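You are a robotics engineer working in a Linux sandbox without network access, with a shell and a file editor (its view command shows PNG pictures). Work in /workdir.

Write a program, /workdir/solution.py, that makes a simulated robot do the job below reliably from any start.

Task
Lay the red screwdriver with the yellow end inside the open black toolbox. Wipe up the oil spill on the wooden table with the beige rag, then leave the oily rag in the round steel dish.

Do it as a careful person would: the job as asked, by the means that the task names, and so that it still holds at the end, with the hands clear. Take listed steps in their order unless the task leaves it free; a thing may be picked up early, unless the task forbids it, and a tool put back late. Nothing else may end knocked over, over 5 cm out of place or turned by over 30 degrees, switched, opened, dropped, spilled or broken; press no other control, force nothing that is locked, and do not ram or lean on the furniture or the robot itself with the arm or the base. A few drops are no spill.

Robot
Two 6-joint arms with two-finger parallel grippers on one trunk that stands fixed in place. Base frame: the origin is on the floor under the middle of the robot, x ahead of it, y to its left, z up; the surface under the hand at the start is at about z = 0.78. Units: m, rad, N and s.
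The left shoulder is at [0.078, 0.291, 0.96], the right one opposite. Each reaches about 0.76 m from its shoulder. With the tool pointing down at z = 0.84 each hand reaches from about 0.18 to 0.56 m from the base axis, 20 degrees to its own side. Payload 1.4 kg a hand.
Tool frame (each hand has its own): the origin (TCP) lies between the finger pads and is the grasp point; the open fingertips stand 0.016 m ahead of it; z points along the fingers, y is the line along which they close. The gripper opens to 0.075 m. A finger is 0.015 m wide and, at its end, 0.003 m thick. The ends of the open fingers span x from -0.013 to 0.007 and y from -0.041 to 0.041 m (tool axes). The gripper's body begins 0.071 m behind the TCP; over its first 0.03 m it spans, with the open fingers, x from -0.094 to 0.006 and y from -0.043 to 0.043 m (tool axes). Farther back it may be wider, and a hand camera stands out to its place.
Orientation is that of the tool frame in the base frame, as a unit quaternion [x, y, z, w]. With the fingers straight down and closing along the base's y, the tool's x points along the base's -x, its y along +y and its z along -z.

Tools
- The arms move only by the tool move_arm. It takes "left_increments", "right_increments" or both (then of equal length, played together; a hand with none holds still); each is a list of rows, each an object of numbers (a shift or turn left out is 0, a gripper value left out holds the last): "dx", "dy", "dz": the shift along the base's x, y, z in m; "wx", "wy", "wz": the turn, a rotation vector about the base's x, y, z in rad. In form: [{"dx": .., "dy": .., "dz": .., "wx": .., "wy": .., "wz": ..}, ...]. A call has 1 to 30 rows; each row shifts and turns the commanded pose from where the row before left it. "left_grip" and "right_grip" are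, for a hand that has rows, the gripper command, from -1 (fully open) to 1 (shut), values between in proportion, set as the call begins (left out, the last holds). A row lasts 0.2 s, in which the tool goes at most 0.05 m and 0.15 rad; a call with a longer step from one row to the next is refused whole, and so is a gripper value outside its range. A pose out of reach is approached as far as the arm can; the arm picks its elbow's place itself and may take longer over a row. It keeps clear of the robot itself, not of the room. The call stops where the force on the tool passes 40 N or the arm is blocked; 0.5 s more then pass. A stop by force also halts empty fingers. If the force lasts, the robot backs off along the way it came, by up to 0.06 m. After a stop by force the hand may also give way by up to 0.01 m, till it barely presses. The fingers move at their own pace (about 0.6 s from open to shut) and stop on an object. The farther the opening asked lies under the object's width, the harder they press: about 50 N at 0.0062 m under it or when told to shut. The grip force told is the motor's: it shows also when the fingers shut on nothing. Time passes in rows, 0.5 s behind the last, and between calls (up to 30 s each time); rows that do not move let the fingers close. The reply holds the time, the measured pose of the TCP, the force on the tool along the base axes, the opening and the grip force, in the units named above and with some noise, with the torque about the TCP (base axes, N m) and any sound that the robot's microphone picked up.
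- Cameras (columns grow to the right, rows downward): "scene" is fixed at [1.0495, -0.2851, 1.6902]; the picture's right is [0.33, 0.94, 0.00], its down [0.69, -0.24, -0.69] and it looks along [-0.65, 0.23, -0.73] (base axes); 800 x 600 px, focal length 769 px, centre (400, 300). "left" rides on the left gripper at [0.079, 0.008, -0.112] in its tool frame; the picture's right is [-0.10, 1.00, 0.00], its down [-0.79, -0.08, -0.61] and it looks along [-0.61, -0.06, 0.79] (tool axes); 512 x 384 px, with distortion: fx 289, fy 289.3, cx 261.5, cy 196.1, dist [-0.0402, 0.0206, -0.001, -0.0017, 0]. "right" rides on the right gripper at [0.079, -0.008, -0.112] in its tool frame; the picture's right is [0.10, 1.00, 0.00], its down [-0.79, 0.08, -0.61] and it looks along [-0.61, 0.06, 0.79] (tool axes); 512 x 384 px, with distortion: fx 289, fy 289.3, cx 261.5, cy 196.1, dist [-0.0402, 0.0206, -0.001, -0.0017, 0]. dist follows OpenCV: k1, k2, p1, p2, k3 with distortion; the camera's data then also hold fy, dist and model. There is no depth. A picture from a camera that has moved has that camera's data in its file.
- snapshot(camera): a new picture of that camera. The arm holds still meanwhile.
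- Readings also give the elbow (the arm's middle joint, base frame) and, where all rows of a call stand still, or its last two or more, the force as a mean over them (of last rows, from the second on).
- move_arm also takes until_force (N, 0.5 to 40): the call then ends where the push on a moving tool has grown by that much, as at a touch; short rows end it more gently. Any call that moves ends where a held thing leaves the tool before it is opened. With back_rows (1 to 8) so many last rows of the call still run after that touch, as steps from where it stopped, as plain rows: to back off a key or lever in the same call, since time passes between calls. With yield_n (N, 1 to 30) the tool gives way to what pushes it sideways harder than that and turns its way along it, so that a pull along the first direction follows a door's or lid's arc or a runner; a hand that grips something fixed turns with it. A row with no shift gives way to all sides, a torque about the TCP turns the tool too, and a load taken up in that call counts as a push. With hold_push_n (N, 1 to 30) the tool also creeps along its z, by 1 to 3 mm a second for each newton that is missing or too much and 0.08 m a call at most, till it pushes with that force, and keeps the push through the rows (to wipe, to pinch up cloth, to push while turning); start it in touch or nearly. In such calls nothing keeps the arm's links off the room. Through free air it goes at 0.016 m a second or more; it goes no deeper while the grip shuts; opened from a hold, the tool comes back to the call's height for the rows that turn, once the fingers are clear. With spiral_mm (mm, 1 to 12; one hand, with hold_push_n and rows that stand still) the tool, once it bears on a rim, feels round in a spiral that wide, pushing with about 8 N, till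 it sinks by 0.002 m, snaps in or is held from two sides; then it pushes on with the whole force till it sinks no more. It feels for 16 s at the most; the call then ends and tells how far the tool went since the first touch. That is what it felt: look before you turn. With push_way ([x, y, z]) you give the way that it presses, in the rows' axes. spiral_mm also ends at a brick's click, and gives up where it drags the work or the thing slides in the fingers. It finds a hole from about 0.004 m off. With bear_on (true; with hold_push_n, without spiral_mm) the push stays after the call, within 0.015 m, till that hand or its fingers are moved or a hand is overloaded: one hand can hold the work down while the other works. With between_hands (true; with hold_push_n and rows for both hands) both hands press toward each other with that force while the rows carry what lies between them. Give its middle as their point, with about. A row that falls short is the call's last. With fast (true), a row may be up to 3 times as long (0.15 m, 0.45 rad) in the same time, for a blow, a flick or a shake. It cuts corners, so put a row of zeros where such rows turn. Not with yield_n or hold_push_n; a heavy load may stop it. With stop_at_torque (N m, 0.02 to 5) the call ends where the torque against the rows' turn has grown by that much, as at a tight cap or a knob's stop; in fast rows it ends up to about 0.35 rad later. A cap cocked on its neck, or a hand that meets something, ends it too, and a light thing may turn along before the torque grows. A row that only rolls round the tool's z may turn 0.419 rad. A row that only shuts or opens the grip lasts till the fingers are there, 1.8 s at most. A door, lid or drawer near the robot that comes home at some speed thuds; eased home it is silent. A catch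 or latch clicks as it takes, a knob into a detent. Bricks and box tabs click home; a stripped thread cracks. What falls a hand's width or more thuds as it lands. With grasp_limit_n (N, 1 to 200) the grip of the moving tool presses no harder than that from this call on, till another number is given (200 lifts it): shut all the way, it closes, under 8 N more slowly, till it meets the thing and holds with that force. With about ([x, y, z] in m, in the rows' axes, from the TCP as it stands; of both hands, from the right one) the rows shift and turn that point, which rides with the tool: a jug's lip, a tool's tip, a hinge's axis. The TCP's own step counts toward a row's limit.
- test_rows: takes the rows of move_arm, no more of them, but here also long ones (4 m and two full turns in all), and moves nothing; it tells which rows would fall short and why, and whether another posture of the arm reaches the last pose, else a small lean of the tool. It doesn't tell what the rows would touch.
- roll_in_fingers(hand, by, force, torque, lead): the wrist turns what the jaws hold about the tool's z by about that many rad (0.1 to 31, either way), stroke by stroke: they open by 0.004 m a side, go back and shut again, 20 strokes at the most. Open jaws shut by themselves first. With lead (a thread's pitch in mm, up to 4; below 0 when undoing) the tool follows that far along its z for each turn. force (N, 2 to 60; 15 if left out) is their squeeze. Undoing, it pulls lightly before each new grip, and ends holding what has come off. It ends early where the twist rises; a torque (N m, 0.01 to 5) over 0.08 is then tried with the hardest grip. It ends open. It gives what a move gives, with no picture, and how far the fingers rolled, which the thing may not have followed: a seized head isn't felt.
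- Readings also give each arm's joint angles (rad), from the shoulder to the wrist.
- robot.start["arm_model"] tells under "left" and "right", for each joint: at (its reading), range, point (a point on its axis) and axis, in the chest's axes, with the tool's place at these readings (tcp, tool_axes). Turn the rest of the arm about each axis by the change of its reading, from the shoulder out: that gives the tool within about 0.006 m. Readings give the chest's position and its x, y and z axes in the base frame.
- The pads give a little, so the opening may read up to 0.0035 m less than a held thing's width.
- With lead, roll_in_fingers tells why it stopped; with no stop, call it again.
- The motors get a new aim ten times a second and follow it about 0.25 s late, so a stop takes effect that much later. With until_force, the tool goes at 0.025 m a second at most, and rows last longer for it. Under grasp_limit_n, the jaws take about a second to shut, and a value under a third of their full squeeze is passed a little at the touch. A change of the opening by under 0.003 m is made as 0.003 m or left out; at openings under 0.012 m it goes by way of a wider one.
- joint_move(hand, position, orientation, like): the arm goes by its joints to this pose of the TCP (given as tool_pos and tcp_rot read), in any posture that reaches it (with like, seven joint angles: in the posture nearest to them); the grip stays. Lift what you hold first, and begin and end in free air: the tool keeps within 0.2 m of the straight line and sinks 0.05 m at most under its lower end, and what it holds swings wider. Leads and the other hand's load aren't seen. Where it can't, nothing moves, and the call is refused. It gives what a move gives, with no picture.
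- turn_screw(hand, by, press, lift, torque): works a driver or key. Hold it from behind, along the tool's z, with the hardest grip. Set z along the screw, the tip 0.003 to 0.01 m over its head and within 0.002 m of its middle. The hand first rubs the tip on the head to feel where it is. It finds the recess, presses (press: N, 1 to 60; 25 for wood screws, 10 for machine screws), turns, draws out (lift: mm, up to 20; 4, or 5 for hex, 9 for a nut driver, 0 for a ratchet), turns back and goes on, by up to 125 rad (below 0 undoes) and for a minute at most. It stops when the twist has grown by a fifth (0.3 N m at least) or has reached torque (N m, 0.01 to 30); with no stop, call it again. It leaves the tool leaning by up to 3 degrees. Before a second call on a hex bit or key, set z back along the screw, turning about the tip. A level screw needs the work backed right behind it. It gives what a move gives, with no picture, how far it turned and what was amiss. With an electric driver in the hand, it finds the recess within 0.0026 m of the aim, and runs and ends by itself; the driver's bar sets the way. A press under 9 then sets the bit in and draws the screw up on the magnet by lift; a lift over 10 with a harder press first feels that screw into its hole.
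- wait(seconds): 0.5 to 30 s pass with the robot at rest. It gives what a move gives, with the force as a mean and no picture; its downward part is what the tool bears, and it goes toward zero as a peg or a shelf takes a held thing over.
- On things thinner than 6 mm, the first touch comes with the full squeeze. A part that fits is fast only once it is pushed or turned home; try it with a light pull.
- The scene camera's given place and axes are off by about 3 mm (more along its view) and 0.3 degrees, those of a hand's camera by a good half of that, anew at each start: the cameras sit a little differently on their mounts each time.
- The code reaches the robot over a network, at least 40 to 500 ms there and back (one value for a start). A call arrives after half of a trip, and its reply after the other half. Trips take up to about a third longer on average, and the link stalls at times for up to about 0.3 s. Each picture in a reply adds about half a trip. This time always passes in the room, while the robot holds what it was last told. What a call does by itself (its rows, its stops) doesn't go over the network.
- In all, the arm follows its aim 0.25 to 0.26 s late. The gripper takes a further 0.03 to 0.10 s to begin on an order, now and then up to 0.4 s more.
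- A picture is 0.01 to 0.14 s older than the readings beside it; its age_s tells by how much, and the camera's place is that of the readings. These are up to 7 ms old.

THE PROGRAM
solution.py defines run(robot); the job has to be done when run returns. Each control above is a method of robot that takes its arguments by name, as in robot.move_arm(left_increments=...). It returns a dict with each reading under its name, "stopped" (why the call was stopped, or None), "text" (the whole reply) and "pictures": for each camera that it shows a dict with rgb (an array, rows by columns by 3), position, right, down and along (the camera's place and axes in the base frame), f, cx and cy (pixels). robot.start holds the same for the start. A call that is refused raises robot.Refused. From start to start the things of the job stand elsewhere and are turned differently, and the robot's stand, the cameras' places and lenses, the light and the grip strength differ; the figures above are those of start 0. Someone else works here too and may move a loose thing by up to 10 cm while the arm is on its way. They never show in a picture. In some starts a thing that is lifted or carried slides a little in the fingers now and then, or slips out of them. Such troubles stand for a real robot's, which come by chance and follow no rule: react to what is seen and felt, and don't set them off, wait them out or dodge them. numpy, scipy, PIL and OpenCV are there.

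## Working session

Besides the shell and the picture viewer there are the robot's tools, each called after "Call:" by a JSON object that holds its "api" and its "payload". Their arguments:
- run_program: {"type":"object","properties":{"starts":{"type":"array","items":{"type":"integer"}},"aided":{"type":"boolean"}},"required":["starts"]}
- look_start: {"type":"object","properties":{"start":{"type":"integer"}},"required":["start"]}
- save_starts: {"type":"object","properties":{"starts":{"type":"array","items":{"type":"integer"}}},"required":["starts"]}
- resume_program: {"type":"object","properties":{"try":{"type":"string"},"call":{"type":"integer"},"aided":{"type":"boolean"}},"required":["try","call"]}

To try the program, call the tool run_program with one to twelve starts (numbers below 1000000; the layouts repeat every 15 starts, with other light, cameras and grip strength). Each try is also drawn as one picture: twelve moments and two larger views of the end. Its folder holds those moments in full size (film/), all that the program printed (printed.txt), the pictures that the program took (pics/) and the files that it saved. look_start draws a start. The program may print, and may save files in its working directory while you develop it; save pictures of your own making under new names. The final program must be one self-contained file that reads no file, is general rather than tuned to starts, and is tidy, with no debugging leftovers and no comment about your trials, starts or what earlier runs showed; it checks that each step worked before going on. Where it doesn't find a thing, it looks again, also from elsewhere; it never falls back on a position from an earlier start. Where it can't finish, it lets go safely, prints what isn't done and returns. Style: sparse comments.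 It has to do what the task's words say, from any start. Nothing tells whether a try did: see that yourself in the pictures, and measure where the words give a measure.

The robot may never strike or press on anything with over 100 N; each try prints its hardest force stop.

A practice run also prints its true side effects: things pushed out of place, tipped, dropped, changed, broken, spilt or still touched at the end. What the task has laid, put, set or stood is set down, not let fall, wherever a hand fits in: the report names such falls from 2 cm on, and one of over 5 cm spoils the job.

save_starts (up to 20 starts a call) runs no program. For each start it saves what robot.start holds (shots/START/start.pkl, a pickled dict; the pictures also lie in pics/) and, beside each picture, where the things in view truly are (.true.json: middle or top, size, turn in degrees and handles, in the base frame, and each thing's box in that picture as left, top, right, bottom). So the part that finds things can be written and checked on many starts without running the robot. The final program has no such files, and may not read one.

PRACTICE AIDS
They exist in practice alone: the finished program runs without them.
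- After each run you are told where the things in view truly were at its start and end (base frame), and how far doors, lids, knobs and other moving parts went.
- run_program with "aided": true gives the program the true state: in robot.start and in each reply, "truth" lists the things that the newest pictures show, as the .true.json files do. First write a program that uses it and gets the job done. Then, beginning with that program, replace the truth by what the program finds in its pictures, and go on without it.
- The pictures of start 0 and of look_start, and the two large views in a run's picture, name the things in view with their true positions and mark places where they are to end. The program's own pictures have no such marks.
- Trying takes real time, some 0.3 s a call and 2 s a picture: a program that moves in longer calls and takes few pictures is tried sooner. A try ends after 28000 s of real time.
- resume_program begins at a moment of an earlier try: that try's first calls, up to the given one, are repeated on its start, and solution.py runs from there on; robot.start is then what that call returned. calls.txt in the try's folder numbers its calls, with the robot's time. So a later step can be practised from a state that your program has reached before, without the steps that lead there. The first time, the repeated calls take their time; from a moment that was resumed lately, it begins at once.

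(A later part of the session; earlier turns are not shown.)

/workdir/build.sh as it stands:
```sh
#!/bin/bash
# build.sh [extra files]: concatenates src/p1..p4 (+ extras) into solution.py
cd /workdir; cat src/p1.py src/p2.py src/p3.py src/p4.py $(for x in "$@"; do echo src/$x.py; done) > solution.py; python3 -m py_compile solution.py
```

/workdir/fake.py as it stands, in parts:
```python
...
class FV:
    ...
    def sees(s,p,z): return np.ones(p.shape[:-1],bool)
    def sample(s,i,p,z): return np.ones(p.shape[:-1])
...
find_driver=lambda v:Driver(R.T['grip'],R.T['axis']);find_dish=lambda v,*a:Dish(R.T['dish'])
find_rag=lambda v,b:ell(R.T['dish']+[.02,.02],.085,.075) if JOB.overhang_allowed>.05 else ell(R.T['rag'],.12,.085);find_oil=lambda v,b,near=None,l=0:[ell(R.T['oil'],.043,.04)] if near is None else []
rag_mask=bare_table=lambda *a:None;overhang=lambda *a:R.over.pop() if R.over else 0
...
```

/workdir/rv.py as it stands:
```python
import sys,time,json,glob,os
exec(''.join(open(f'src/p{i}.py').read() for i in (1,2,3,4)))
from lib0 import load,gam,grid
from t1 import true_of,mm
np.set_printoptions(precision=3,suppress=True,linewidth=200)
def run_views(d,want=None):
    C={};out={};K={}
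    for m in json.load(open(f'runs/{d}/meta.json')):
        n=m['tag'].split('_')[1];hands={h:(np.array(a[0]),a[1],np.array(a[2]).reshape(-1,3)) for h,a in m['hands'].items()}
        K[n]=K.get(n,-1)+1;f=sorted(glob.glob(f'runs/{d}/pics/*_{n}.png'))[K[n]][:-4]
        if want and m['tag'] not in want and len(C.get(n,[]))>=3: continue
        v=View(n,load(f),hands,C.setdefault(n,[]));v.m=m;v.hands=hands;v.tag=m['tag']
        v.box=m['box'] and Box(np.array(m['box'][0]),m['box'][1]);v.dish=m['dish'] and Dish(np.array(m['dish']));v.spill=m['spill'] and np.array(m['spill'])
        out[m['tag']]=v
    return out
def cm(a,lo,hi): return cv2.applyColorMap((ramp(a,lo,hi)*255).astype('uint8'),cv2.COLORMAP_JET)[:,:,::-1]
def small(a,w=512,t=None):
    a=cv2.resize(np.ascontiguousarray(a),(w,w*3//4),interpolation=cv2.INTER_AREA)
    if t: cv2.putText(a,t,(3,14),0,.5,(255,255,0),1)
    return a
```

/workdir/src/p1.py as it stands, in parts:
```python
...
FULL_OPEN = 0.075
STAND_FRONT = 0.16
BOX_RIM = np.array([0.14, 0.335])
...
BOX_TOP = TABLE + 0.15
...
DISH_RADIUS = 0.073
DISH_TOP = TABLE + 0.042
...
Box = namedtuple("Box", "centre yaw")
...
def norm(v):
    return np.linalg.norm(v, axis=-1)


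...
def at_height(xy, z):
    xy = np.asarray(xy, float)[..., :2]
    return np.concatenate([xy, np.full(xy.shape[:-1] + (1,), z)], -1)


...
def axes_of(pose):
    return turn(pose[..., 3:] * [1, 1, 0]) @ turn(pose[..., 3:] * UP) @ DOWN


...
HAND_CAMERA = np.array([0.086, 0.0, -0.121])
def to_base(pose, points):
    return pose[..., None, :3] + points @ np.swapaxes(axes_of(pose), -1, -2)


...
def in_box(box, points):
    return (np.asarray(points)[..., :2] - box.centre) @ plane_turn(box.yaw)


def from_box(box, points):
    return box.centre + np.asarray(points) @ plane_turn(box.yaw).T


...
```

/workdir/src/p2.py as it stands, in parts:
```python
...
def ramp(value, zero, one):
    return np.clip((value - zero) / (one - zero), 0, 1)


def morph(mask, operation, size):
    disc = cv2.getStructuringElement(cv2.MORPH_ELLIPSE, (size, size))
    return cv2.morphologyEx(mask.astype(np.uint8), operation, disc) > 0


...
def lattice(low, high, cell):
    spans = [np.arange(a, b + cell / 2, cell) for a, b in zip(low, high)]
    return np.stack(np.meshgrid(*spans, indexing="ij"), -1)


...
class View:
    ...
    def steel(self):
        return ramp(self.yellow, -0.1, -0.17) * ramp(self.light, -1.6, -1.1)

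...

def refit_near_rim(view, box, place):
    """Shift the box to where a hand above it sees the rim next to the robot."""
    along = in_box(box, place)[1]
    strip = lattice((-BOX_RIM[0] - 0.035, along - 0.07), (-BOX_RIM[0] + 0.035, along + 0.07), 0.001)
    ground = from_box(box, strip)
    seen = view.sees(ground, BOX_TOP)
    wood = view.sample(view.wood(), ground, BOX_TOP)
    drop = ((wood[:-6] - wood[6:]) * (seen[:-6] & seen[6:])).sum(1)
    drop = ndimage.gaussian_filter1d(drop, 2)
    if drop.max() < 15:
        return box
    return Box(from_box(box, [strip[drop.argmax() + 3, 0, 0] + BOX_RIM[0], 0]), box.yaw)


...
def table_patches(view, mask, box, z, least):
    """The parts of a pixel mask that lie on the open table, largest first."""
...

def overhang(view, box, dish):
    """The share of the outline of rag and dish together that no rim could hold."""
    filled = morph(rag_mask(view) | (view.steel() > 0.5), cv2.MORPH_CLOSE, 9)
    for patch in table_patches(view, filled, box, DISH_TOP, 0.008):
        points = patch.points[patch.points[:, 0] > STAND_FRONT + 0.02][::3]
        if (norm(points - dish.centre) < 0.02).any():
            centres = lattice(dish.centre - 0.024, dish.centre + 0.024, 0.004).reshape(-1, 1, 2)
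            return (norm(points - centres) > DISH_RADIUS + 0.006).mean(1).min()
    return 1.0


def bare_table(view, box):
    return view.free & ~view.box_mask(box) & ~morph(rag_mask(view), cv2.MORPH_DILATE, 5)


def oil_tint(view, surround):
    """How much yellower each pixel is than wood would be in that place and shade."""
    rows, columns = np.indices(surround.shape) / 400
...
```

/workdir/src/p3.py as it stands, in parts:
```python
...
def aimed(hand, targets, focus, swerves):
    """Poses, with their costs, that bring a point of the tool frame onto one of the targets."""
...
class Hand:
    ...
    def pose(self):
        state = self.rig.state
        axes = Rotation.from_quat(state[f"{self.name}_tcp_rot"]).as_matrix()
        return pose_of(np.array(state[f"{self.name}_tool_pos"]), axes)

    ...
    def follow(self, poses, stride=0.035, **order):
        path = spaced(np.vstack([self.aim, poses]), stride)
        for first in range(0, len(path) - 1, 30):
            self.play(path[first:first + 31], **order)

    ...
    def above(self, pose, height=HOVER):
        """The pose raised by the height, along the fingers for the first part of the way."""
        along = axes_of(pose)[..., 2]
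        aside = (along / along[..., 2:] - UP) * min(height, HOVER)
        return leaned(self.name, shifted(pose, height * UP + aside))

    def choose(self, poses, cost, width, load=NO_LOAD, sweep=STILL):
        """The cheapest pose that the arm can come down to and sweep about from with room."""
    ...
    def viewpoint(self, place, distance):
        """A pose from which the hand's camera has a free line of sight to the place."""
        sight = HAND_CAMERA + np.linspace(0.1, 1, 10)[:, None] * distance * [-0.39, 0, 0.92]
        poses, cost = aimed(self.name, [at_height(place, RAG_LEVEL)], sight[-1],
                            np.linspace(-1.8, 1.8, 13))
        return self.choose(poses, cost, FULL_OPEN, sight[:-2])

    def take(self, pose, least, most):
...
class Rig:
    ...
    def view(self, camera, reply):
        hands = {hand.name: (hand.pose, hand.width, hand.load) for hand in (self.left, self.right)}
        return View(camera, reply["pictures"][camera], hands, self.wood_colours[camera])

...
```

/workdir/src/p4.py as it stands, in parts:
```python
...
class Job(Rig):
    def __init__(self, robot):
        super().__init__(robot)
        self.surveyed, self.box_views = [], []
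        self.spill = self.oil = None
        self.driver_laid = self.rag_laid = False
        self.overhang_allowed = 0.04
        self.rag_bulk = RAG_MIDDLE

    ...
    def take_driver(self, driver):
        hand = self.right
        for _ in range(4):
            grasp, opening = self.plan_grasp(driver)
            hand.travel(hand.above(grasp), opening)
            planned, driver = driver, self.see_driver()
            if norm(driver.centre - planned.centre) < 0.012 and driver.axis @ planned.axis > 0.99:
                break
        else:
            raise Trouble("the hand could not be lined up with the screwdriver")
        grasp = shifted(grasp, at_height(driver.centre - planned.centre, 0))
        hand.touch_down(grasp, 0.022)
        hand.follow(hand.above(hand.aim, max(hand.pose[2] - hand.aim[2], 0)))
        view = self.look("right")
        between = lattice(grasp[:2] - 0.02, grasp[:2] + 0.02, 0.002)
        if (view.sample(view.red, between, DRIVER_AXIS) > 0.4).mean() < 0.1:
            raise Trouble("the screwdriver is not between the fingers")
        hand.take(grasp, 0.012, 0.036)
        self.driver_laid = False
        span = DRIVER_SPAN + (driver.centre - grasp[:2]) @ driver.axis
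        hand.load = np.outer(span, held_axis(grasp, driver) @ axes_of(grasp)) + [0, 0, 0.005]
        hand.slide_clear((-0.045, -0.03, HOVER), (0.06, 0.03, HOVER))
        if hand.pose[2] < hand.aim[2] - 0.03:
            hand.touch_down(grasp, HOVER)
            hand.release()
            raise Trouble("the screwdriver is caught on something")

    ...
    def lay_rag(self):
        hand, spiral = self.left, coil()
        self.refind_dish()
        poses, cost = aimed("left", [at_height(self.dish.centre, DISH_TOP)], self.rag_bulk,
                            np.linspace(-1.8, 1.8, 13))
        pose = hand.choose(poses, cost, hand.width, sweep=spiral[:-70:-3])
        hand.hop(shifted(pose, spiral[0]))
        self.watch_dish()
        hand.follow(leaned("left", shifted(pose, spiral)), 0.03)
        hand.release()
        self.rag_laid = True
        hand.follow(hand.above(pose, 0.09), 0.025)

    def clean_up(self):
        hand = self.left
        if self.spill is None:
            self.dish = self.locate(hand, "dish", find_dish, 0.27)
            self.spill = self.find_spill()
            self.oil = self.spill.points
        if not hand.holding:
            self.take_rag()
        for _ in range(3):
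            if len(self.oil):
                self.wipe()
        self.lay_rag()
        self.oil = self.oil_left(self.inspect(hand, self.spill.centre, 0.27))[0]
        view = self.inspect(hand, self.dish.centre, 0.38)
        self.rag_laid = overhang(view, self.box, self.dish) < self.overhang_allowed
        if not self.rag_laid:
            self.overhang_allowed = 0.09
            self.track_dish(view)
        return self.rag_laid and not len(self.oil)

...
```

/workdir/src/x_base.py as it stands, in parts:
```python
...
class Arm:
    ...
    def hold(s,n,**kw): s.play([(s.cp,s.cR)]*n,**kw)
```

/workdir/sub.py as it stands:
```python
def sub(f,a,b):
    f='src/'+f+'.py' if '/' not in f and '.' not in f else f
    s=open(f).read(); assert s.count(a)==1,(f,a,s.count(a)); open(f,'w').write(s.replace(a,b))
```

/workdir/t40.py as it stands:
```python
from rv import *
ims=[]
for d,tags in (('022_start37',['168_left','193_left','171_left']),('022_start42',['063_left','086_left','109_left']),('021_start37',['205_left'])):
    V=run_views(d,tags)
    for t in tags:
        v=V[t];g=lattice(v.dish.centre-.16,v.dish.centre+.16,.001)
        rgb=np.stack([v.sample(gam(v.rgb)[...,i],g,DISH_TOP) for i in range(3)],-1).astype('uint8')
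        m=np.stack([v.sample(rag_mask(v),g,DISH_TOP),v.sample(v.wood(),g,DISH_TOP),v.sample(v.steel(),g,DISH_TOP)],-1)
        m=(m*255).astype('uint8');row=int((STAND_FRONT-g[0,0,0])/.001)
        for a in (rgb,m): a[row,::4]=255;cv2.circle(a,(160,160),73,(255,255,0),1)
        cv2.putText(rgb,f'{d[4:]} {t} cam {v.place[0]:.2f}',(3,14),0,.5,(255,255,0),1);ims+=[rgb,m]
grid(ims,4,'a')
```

```bash
cd /workdir; sed -n '/== stow_driver/,/== withdraw/p' runs/022_start34/log.txt | cut -c1-200 | head -40; sed -n '/== stow_driver/,/INJECT/p' runs/021_start34/log.txt | cut -c1-200 | head -20
```

```text
== stow_driver
== locate
      find_driver 012_scene -> Driver(centre=array([ 0.337, -0.279]), axis=None) (0.0s)
13 t22.1 r n13 to [ 0.303 -0.281  0.952  0.002 -0.02   0.077] err [ 1. -1. -1.] F [5.2, -0.8, 1.2] w 0.075 gap 0.033  
      find_driver 014_right -> Driver(centre=array([ 0.345, -0.351]), axis=array([-0.203,  0.979])) (0.0s)
15 t24.1 r n3 to [ 0.311 -0.345  0.952 -0.003 -0.02  -0.176] err [-1.  0.  0.] F [-0.5, 0.3, 0.0] w 0.075 gap 0.056  
      find_driver 016_right -> Driver(centre=array([ 0.344, -0.352]), axis=array([-0.203,  0.979])) (0.0s)
== take_driver
17 t29.2 r n17 to [ 0.314 -0.317  0.862 -0.142 -0.312  1.746] err [1. 0. 2.] F [-0.3, -0.7, 2.1] w 0.0561 gap 0.038  
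      find_driver 018_right -> Driver(centre=array([ 0.345, -0.344]), axis=array([-0.189,  0.982])) (0.0s)
19 t33.4 r n14 to [ 0.336 -0.319  0.797 -0.142 -0.312  1.746] err [1. 0. 8.] F [-6.8, 2.9, 12.9] w 0.0561 gap 0.018  
20 t34.5 r n1 to [ 0.334 -0.318  0.805 -0.142 -0.312  1.746] err [3. 0. 0.] F [2.4, 0.9, -1.8] w 0.0561 gap 0.018  
22 t37.0 r n4 to [ 0.334 -0.318  0.805 -0.142 -0.312  1.746] err [ 2. -0.  1.] F [1.8, -0.1, 0.2] w 0.0185 gap 0.025  
23 t38.5 r n3 to [ 0.334 -0.318  0.87  -0.142 -0.312  1.746] err [-4. -1. -4.] F [0.6, -1.9, -2.5] w 0.0185 gap 0.025  
== lay_driver
24 t41.2 r n8 to [ 0.484 -0.354  0.985 -0.24  -0.021  1.599] err [-1.  4.  2.] F [-9.2, -0.8, -4.0] w 0.0185 gap 0.029  
      truth insulated flat screwdriver [0.485, -0.337, 0.969] 90.0 26 
      find_box  -> Box(centre=array([ 0.536, -0.344]), yaw=np.float64(0.0)) (1.6s)
      refit_near_rim 025_right -> Box(centre=array([ 0.533, -0.34 ]), yaw=np.float64(0.0)) (0.0s)
27 t45.8 r n4 to [ 0.485 -0.354  0.865 -0.208  0.237  1.599] err [1. 2. 3.] F [-10.3, -1.7, -1.8] w 0.0185 gap 0.043  
28 t49.5 r n14 to [ 0.467 -0.367  0.8   -0.203  0.276  1.599] err [ 5.  3. 11.] F [-1.4, 1.7, 3.0] w 0.0183 gap 0.027  
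29 t51.4 r n4 to [ 0.467 -0.367  0.8   -0.203  0.276  1.599] err [ 3.  3. 10.] F [-0.8, 0.9, 2.3] w 0.0403 gap 0.020  
30 t53.1 r n4 to [ 0.485 -0.354  0.865 -0.208  0.237  1.599] err [ 0. -2. -4.] F [-2.3, -0.1, -1.1] w 0.0403 gap 0.020  
      truth insulated flat screwdriver [0.474, -0.353, 0.796] 93.0 60 
      find_driver 031_right -> Driver(centre=array([ 0.473, -0.392]), axis=array([-0.015,  1.   ])) (0.0s)
== withdraw
== stow_driver
== locate
      find_driver 012_scene -> Driver(centre=array([ 0.337, -0.279]), axis=None) (0.0s)
13 t22.8 r n13 to [ 0.303 -0.281  0.952  0.002 -0.02   0.077] err [ 1. -1. -2.] F [4.7, -0.9, 0.6] w 0.075 gap 0.033  
      find_driver 014_right -> Driver(centre=array([ 0.344, -0.351]), axis=array([-0.201,  0.98 ])) (0.0s)
15 t24.9 r n3 to [ 0.311 -0.345  0.952 -0.003 -0.02  -0.176] err [-2.  1. -1.] F [-5.1, 1.0, -2.0] w 0.075 gap 0.056  
      find_driver 016_right -> Driver(centre=array([ 0.343, -0.352]), axis=array([-0.2 ,  0.98])) (0.0s)
== take_driver
17 t29.9 r n17 to [ 0.336 -0.328  0.861 -0.044 -0.294  1.758] err [0. 1. 2.] F [0.0, -0.4, 1.4] w 0.0561 gap 0.020  
      find_driver 018_right -> Driver(centre=array([ 0.344, -0.343]), axis=array([-0.188,  0.982])) (0.0s)
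19 t34.0 r n14 to [ 0.336 -0.319  0.796 -0.044 -0.294  1.758] err [2. 0. 8.] F [-3.8, 0.2, 11.3] w 0.0561 gap 0.020  
20 t35.1 r n1 to [ 0.336 -0.319  0.805 -0.044 -0.294  1.758] err [1. 1. 0.] F [2.2, -0.2, -1.2] w 0.0559 gap 0.020  
22 t37.8 r n4 to [ 0.336 -0.319  0.805 -0.044 -0.294  1.758] err [1. 1. 1.] F [0.0, 0.2, 0.1] w 0.0178 gap 0.027  
23 t39.2 r n3 to [ 0.336 -0.319  0.87  -0.044 -0.294  1.758] err [-6.  0. -4.] F [0.6, -2.1, -2.3] w 0.0178 gap 0.027  
INJECT drop 0
== stow_driver
== locate
      truth insulated flat screwdriver [0.327, -0.313, 0.792] 88.0 60 
      find_driver 026_scene -> Driver(centre=array([ 0.334, -0.353]), axis=array([0.032, 0.999])) (0.0s)
27 t47.6 r n18 to [ 0.301 -0.347  0.952 -0.004 -0.02  -0.191] err [-2.  2. -1.] F [-4.7, 1.2, -2.9] w 0.0748 gap 0.011  
```

```bash
cd /workdir; cat > e2.py <<'EOF'
from sub import sub
sub('p2','''def refit_near_rim(view, box, place):
    """Shift the box to where a hand above it sees the rim next to the robot."""
    along = in_box(box, place)[1]
    strip = lattice((-BOX_RIM[0] - 0.035, along - 0.07), (-BOX_RIM[0] + 0.035, along + 0.07), 0.001)
    ground = from_box(box, strip)
    seen = view.sees(ground, BOX_TOP)
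    wood = view.sample(view.wood(), ground, BOX_TOP)
    drop = ((wood[:-6] - wood[6:]) * (seen[:-6] & seen[6:])).sum(1)
    drop = ndimage.gaussian_filter1d(drop, 2)
    if drop.max() < 15:
        return box
    return Box(from_box(box, [strip[drop.argmax() + 3, 0, 0] + BOX_RIM[0], 0]), box.yaw)
''','''def wood_end(view, strip, z):
    """The middle of the strip's row at which the wood ends; of the whole strip if it does not."""
    seen = view.sees(strip, z)
    wood = view.sample(view.wood(), strip, z)
    drop = ((wood[:-6] - wood[6:]) * (seen[:-6] & seen[6:])).sum(1)
    drop = ndimage.gaussian_filter1d(drop, 2)
    return strip[drop.argmax() + 3].mean(0) if drop.max() > 15 else strip.mean((0, 1))


def refit_near_rim(view, box, place):
    """Shift the box to where a hand above it sees the rim next to the robot."""
    strip = lattice((-0.035, -0.07), (0.035, 0.07), 0.001) + [-BOX_RIM[0], in_box(box, place)[1]]
    rim = in_box(box, wood_end(view, from_box(box, strip), BOX_TOP))
    return Box(from_box(box, [rim[0] + BOX_RIM[0], 0]), box.yaw)
''')
sub('p2','''    """The share of the outline of rag and dish together that no rim could hold."""
    filled = morph(rag_mask(view) | (view.steel() > 0.5), cv2.MORPH_CLOSE, 9)
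    for patch in table_patches(view, filled, box, DISH_TOP, 0.008):
        points = patch.points[patch.points[:, 0] > STAND_FRONT + 0.02][::3]
''','''    """The share of rag and dish together that no rim could hold; all if the rag is on the stand."""
    strip = [STAND_FRONT + 0.015, dish.centre[1]] - lattice((-0.035, -0.15), (0.035, 0.15), 0.001)
    stand = wood_end(view, strip, DISH_TOP)[0]
    cloth = rag_mask(view)
    if view.sample(cloth, strip, DISH_TOP)[abs(strip[..., 0] - stand) < 0.003].sum() > 15:
        return 1.0
    filled = morph(cloth | (view.steel() > 0.5), cv2.MORPH_CLOSE, 9)
    for patch in table_patches(view, filled, box, DISH_TOP, 0.008):
        points = patch.points[patch.points[:, 0] > stand + 0.004][::3]
''')
sub('p3','''                            np.linspace(-1.8, 1.8, 13))
        return self.choose(poses, cost, FULL_OPEN, sight[:-2])''','''                            np.linspace(-1.8, 1.8, 13))
        cost += 2.5 * ramp(to_base(poses, HAND_CAMERA[None])[:, 0, 0] - STAND_FRONT, -0.02, -0.1)
        return self.choose(poses, cost, FULL_OPEN, sight[:-2])''')
sub('p4','''        hand.follow(hand.above(hand.aim, max(hand.pose[2] - hand.aim[2], 0)))
''','''        sink = 0.01 * abs(axes_of(grasp)[2, 1])
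        hand.follow(hand.above(hand.aim, max(hand.pose[2] - hand.aim[2] - sink, 0)))
''')
sub('p4','''        self.overhang_allowed = 0.04
''','''        self.poor_lays = 0
''')
sub('p4','''< self.overhang_allowed
        if not self.rag_laid:
            self.overhang_allowed = 0.09
''','''< 0.06 + 0.02 * self.poor_lays
        if not self.rag_laid:
            self.poor_lays += 1
''')
sub('p4','''        poses, cost = aimed("left", [at_height(self.dish.centre, DISH_TOP)], self.rag_bulk,
                            np.linspace(-1.8, 1.8, 13))
''','''        target = at_height(self.dish.centre, DISH_TOP)
        by_stand = ramp(target[0] - DISH_RADIUS - STAND_FRONT, 0.04, 0.015)
        target[0] += by_stand * (0.01 + 0.003 * self.poor_lays)
        poses, cost = aimed("left", [target], self.rag_bulk, np.linspace(-1.8, 1.8, 13))
''')
sub('fake.py','JOB.overhang_allowed>.05','JOB.poor_lays')
EOF
python3 e2.py; cat > t41.py <<'EOF'
from rv import *
import re
for d in sys.argv[1:]:
    d=os.path.basename(d.rstrip('/'))
    L=re.findall(r'overhang (\S+) -> ([\d.]+)',open(f'runs/{d}/log.txt').read())
    V=run_views(d,[t for t,_ in L])
    for t,o in L:
        v=V[t];strip = [STAND_FRONT + 0.015, v.dish.centre[1]] - lattice((-0.035, -0.15), (0.035, 0.15), 0.001);st=wood_end(v,strip,DISH_TOP)[0]
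        print(d,t,o[:5],'->%.3f'%overhang(v,v.box,v.dish),'cam %.2f stand %.3f'%(v.place[0],st),[int(v.sample(rag_mask(v), strip, DISH_TOP)[abs(strip[..., 0] - st) < w].sum()) for w in (.002,.003,.005,.01)])
EOF
python3 t41.py runs/014* runs/015* runs/021_start{37,42,38} runs/022*; for i in 7 12 0; do python3 fake.py $i| cut -c1-250; done; V=1 python3 fake.py 7 | grep inspect | cut -c1-120
```

```text
014_start0 063_left 0.014 ->1.000 cam 0.19 stand 0.182 [20, 30, 59, 194]
014_start12 069_left 0.0 ->0.000 cam 0.14 stand 0.171 [0, 3, 37, 241]
014_start13 063_left 0.004 ->0.003 cam 0.31 stand 0.175 [0, 0, 0, 0]
014_start5 066_left 0.019 ->0.020 cam 0.24 stand 0.198 [0, 0, 0, 0]
015_start16 065_left 0.001 ->0.001 cam 0.26 stand 0.175 [0, 0, 0, 0]
015_start17 063_left 0.074 ->0.078 cam 0.24 stand 0.198 [0, 0, 0, 0]
015_start18 062_left 0.099 ->1.000 cam 0.18 stand 0.195 [134, 203, 343, 704]
015_start19 078_left 0.0 ->0.000 cam 0.23 stand 0.186 [0, 0, 0, 0]
015_start21 064_left 0.008 ->0.006 cam 0.21 stand 0.191 [0, 0, 0, 0]
015_start22 067_left 0.311 ->0.313 cam 0.15 stand 0.171 [0, 0, 0, 0]
015_start22 105_left 0.222 ->1.000 cam 0.14 stand 0.171 [51, 102, 243, 675]
015_start22 128_left 0.018 ->1.000 cam 0.16 stand 0.168 [23, 44, 88, 265]
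015_start23 073_left 0.326 ->0.284 cam 0.20 stand 0.188 [0, 0, 0, 0]
015_start23 102_left 0.184 ->0.150 cam 0.18 stand 0.185 [0, 0, 0, 0]
015_start23 123_left 0.175 ->1.000 cam 0.17 stand 0.175 [123, 162, 241, 471]
015_start23 152_left 0.090 ->1.000 cam 0.19 stand 0.184 [305, 453, 735, 1404]
015_start24 083_left 0.0 ->0.000 cam 0.28 stand 0.175 [0, 0, 0, 0]
015_start25 062_left 0.025 ->0.029 cam 0.23 stand 0.194 [0, 0, 0, 0]
015_start26 063_left 0.011 ->0.013 cam 0.24 stand 0.196 [0, 0, 0, 0]
015_start29 064_left 0.0 ->0.000 cam 0.27 stand 0.175 [0, 0, 0, 0]
021_start37 080_left 0.357 ->0.252 cam 0.06 stand 0.187 [0, 3, 50, 384]
021_start37 105_left 0.379 ->1.000 cam 0.05 stand 0.190 [24, 42, 84, 257]
021_start37 130_left 0.379 ->1.000 cam 0.05 stand 0.189 [53, 119, 262, 640]
021_start37 155_left 0.413 ->1.000 cam 0.05 stand 0.190 [1, 19, 82, 305]
021_start37 180_left 0.417 ->0.284 cam 0.05 stand 0.190 [0, 12, 52, 169]
021_start37 205_left 0.236 ->1.000 cam 0.05 stand 0.189 [124, 209, 383, 863]
021_start42 118_left 0.0 ->0.000 cam 0.13 stand 0.172 [3, 9, 44, 312]
021_start38 079_left 0.198 ->0.197 cam 0.16 stand 0.179 [0, 0, 0, 0]
021_start38 102_left 0.018 ->1.000 cam 0.15 stand 0.179 [42, 82, 172, 461]
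022_start34 064_left 0.220 ->0.222 cam 0.19 stand 0.175 [0, 0, 0, 0]
022_start34 087_left 0.107 ->0.108 cam 0.19 stand 0.175 [0, 0, 0, 0]
022_start34 110_left 0.063 ->0.067 cam 0.19 stand 0.175 [0, 0, 0, 0]
022_start37 068_left 0.345 ->0.245 cam 0.06 stand 0.187 [0, 0, 18, 251]
022_start37 093_left 0.273 ->1.000 cam 0.06 stand 0.187 [13, 29, 69, 190]
022_start37 118_left 0.252 ->1.000 cam 0.06 stand 0.187 [46, 93, 221, 640]
022_start37 143_left 0.309 ->1.000 cam 0.05 stand 0.189 [113, 192, 365, 819]
022_start37 168_left 0.257 ->1.000 cam 0.05 stand 0.189 [30, 55, 144, 462]
022_start37 193_left 0.246 ->1.000 cam 0.06 stand 0.188 [31, 61, 127, 320]
022_start42 063_left 0.292 ->0.292 cam 0.13 stand 0.175 [0, 0, 0, 59]
022_start42 086_left 0.117 ->1.000 cam 0.12 stand 0.175 [256, 331, 467, 807]
022_start42 109_left 0.025 ->0.023 cam 0.13 stand 0.173 [1, 8, 65, 367]
022_start43 085_left 0.037 ->0.040 cam 0.26 stand 0.175 [0, 0, 0, 0]
7 {'left': 403, 'right': 188} worst (0.013, 'touch_down/take_driver') room 0.06 2s grasp [ 0.793 -0.137 -0.162 -1.04 ] place [-0.05  -0.028] [-0.2   -0.    -1.571] pinch [-0.003 -0.003] [-0.003 -0.14  -0.02 ] 
12 {'left': 387, 'right': 178} worst (0.001, 'take_driver/stow_driver') room 0.06 2s grasp [ 0.799 -0.174  0.429  1.537] place [-0.05   0.032] [-0.2    0.     1.571] pinch [-0.003 -0.003] [-0.003 -0.14  -0.02 ] 
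0 {'left': 382, 'right': 175} worst (0.021, 'release/lay_rag') room 0.06 2s grasp [ 0.793  0.034 -0.117  0.894] place [-0.05  -0.031] [0.1   0.    1.571] pinch [-0.008 -0.002] [-0.115 -0.404 -0.278] 
right 9 [ 0.221 -0.196  0.952  0.011 -0.017  0.573] gap 0.032 room 0.12 ['follow', 'travel', 'inspect', 'locate']
left 5 [ 0.216  0.201  0.925 -0.011 -0.017 -0.568] gap 0.040 room 0.19 ['follow', 'travel', 'inspect', 'locate']
left 9 [ 0.48   0.294  0.995 -0.002 -0.18  -0.014] gap 0.059 room 0.11 ['follow', 'travel', 'inspect', 'locate']
left 6 [ 0.434  0.209  0.925 -0.005 -0.019 -0.238] gap 0.059 room 0.26 ['follow', 'travel', 'inspect', 'clean_up']
left 14 [ 0.219  0.267  1.021 -0.075 -0.118 -1.768] gap 0.070 room 0.06 ['follow', 'travel', 'inspect', 'clean_up']
```

```bash
cd /workdir; sed -i "s/^for d,tags in .*/for d,tags in (('014_start0',['063_left']),('015_start18',['062_left']),('021_start38',['102_left','079_left']),('015_start22',['128_left']),('015_start23',['152_left']),('014_start12',['069_left']),('022_start34',['110_left'])):/; s/v.dish.centre-.16,v.dish.centre+.16/v.dish.centre-[.22,.16],v.dish.centre+[.1,.16]/; s/(160,160)/(160,220)/" t40.py; python3 t40.py
```

```text
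(no output)
```

View /workdir/v/a.png

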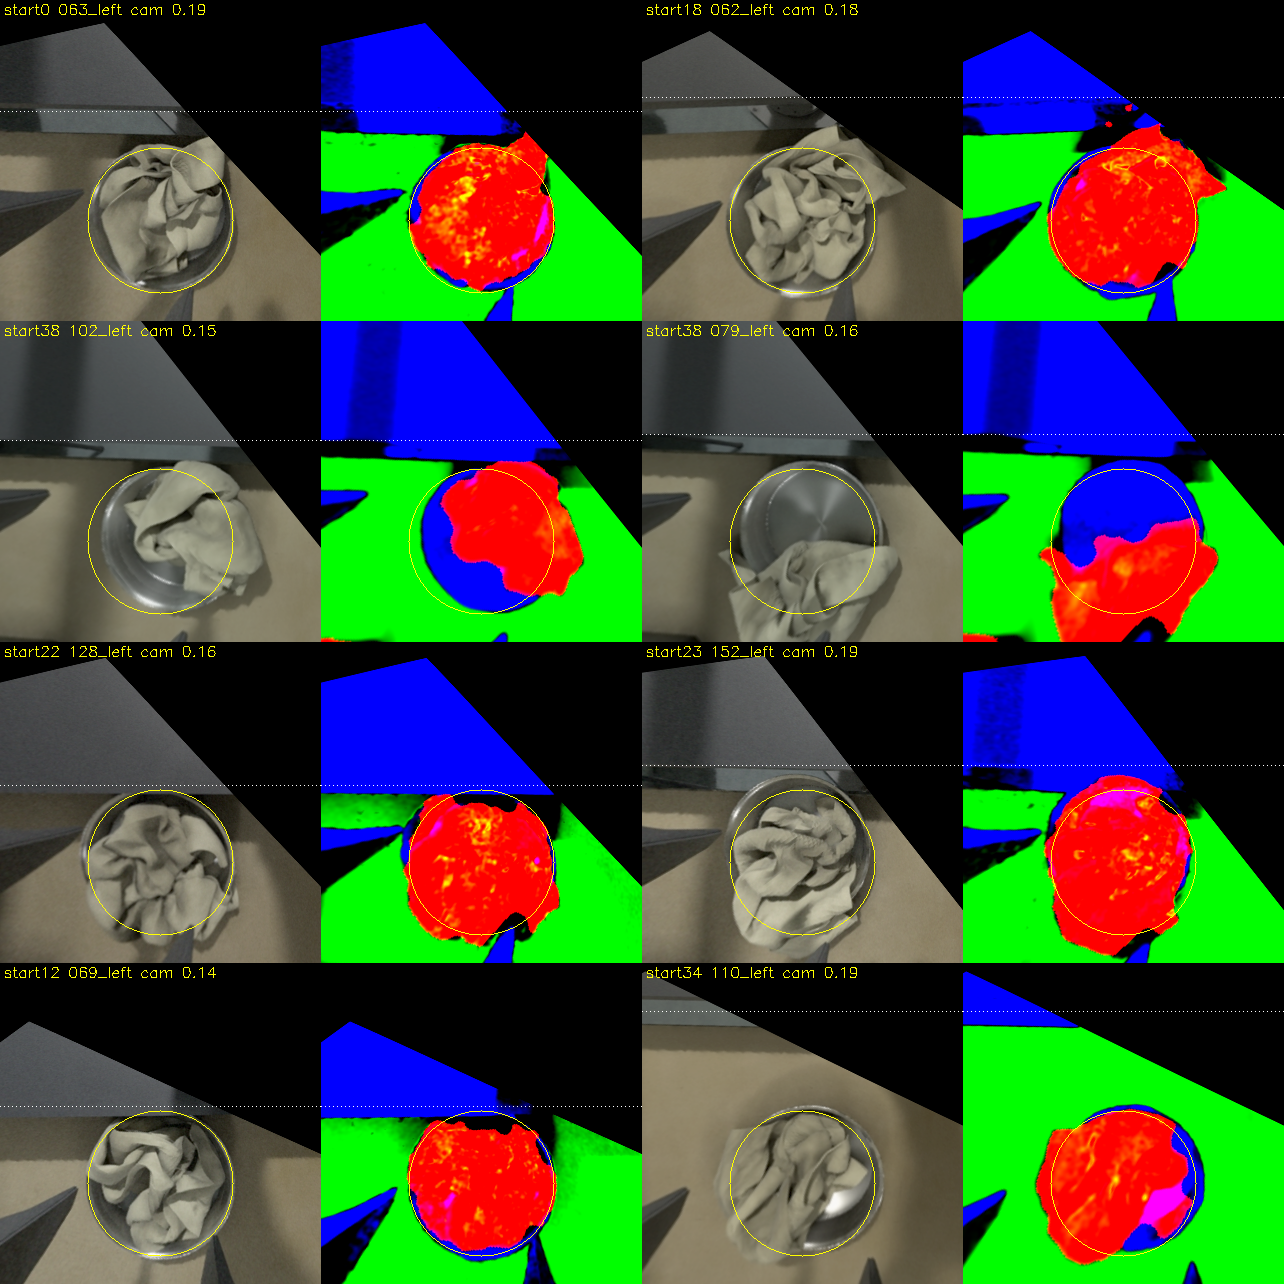

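```bash
cd /workdir; cat > e3.py <<'EOF'
from sub import sub
s=open('src/p2.py').read()
a=s.index('def overhang(');b=s.index('def bare_table(')
s=s[:a]+'''def overhang(view, box, dish):
    """The share of rag and dish that no rim could hold, and more if the rag meets the stand."""
    strip = [STAND_FRONT + 0.015, dish.centre[1]] - lattice((-0.035, -0.15), (0.035, 0.15), 0.001)
    edge = wood_end(view, strip, DISH_TOP)[0]
    cloth = rag_mask(view)
    at_stand = abs(strip[..., 0] - min(edge, STAND_FRONT + 0.013)) < 0.003
    extra = 0.1 * (view.sample(cloth, strip, DISH_TOP)[at_stand].sum() > 15)
    filled = morph(cloth | (view.steel() > 0.5), cv2.MORPH_CLOSE, 9)
    for patch in table_patches(view, filled, box, DISH_TOP, 0.008):
        points = patch.points[patch.points[:, 0] > edge + 0.004][::3]
        if (norm(points - dish.centre) < 0.02).any():
            centres = lattice(dish.centre - 0.024, dish.centre + 0.024, 0.004).reshape(-1, 1, 2)
            return extra + (norm(points - centres) > DISH_RADIUS + 0.006).mean(1).min()
    return 1.0


'''+s[b:]
open('src/p2.py','w').write(s)
EOF
python3 e3.py; python3 t41.py runs/014* runs/015_start{18,22,23} runs/021_start{42,38} runs/022_start42; ./build.sh dbg
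```

```text
014_start0 063_left 0.014 ->0.010 cam 0.19 stand 0.182 [20, 30, 59, 194]
014_start12 069_left 0.0 ->0.000 cam 0.14 stand 0.171 [0, 3, 37, 241]
014_start13 063_left 0.004 ->0.003 cam 0.31 stand 0.175 [0, 0, 0, 0]
014_start5 066_left 0.019 ->0.020 cam 0.24 stand 0.198 [0, 0, 0, 0]
015_start18 062_left 0.099 ->0.076 cam 0.18 stand 0.195 [134, 203, 343, 704]
015_start22 067_left 0.311 ->0.313 cam 0.15 stand 0.171 [0, 0, 0, 0]
015_start22 105_left 0.222 ->0.332 cam 0.14 stand 0.171 [51, 102, 243, 675]
015_start22 128_left 0.018 ->0.128 cam 0.16 stand 0.168 [23, 44, 88, 265]
015_start23 073_left 0.326 ->0.284 cam 0.20 stand 0.188 [0, 0, 0, 0]
015_start23 102_left 0.184 ->0.150 cam 0.18 stand 0.185 [0, 0, 0, 0]
015_start23 123_left 0.175 ->0.277 cam 0.17 stand 0.175 [123, 162, 241, 471]
015_start23 152_left 0.090 ->0.152 cam 0.19 stand 0.184 [305, 453, 735, 1404]
021_start42 118_left 0.0 ->0.000 cam 0.13 stand 0.172 [3, 9, 44, 312]
021_start38 079_left 0.198 ->0.197 cam 0.16 stand 0.179 [0, 0, 0, 0]
021_start38 102_left 0.018 ->0.017 cam 0.15 stand 0.179 [42, 82, 172, 461]
022_start42 063_left 0.292 ->0.292 cam 0.13 stand 0.175 [0, 0, 0, 59]
022_start42 086_left 0.117 ->0.218 cam 0.12 stand 0.175 [256, 331, 467, 807]
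022_start42 109_left 0.025 ->0.023 cam 0.13 stand 0.173 [1, 8, 65, 367]
```

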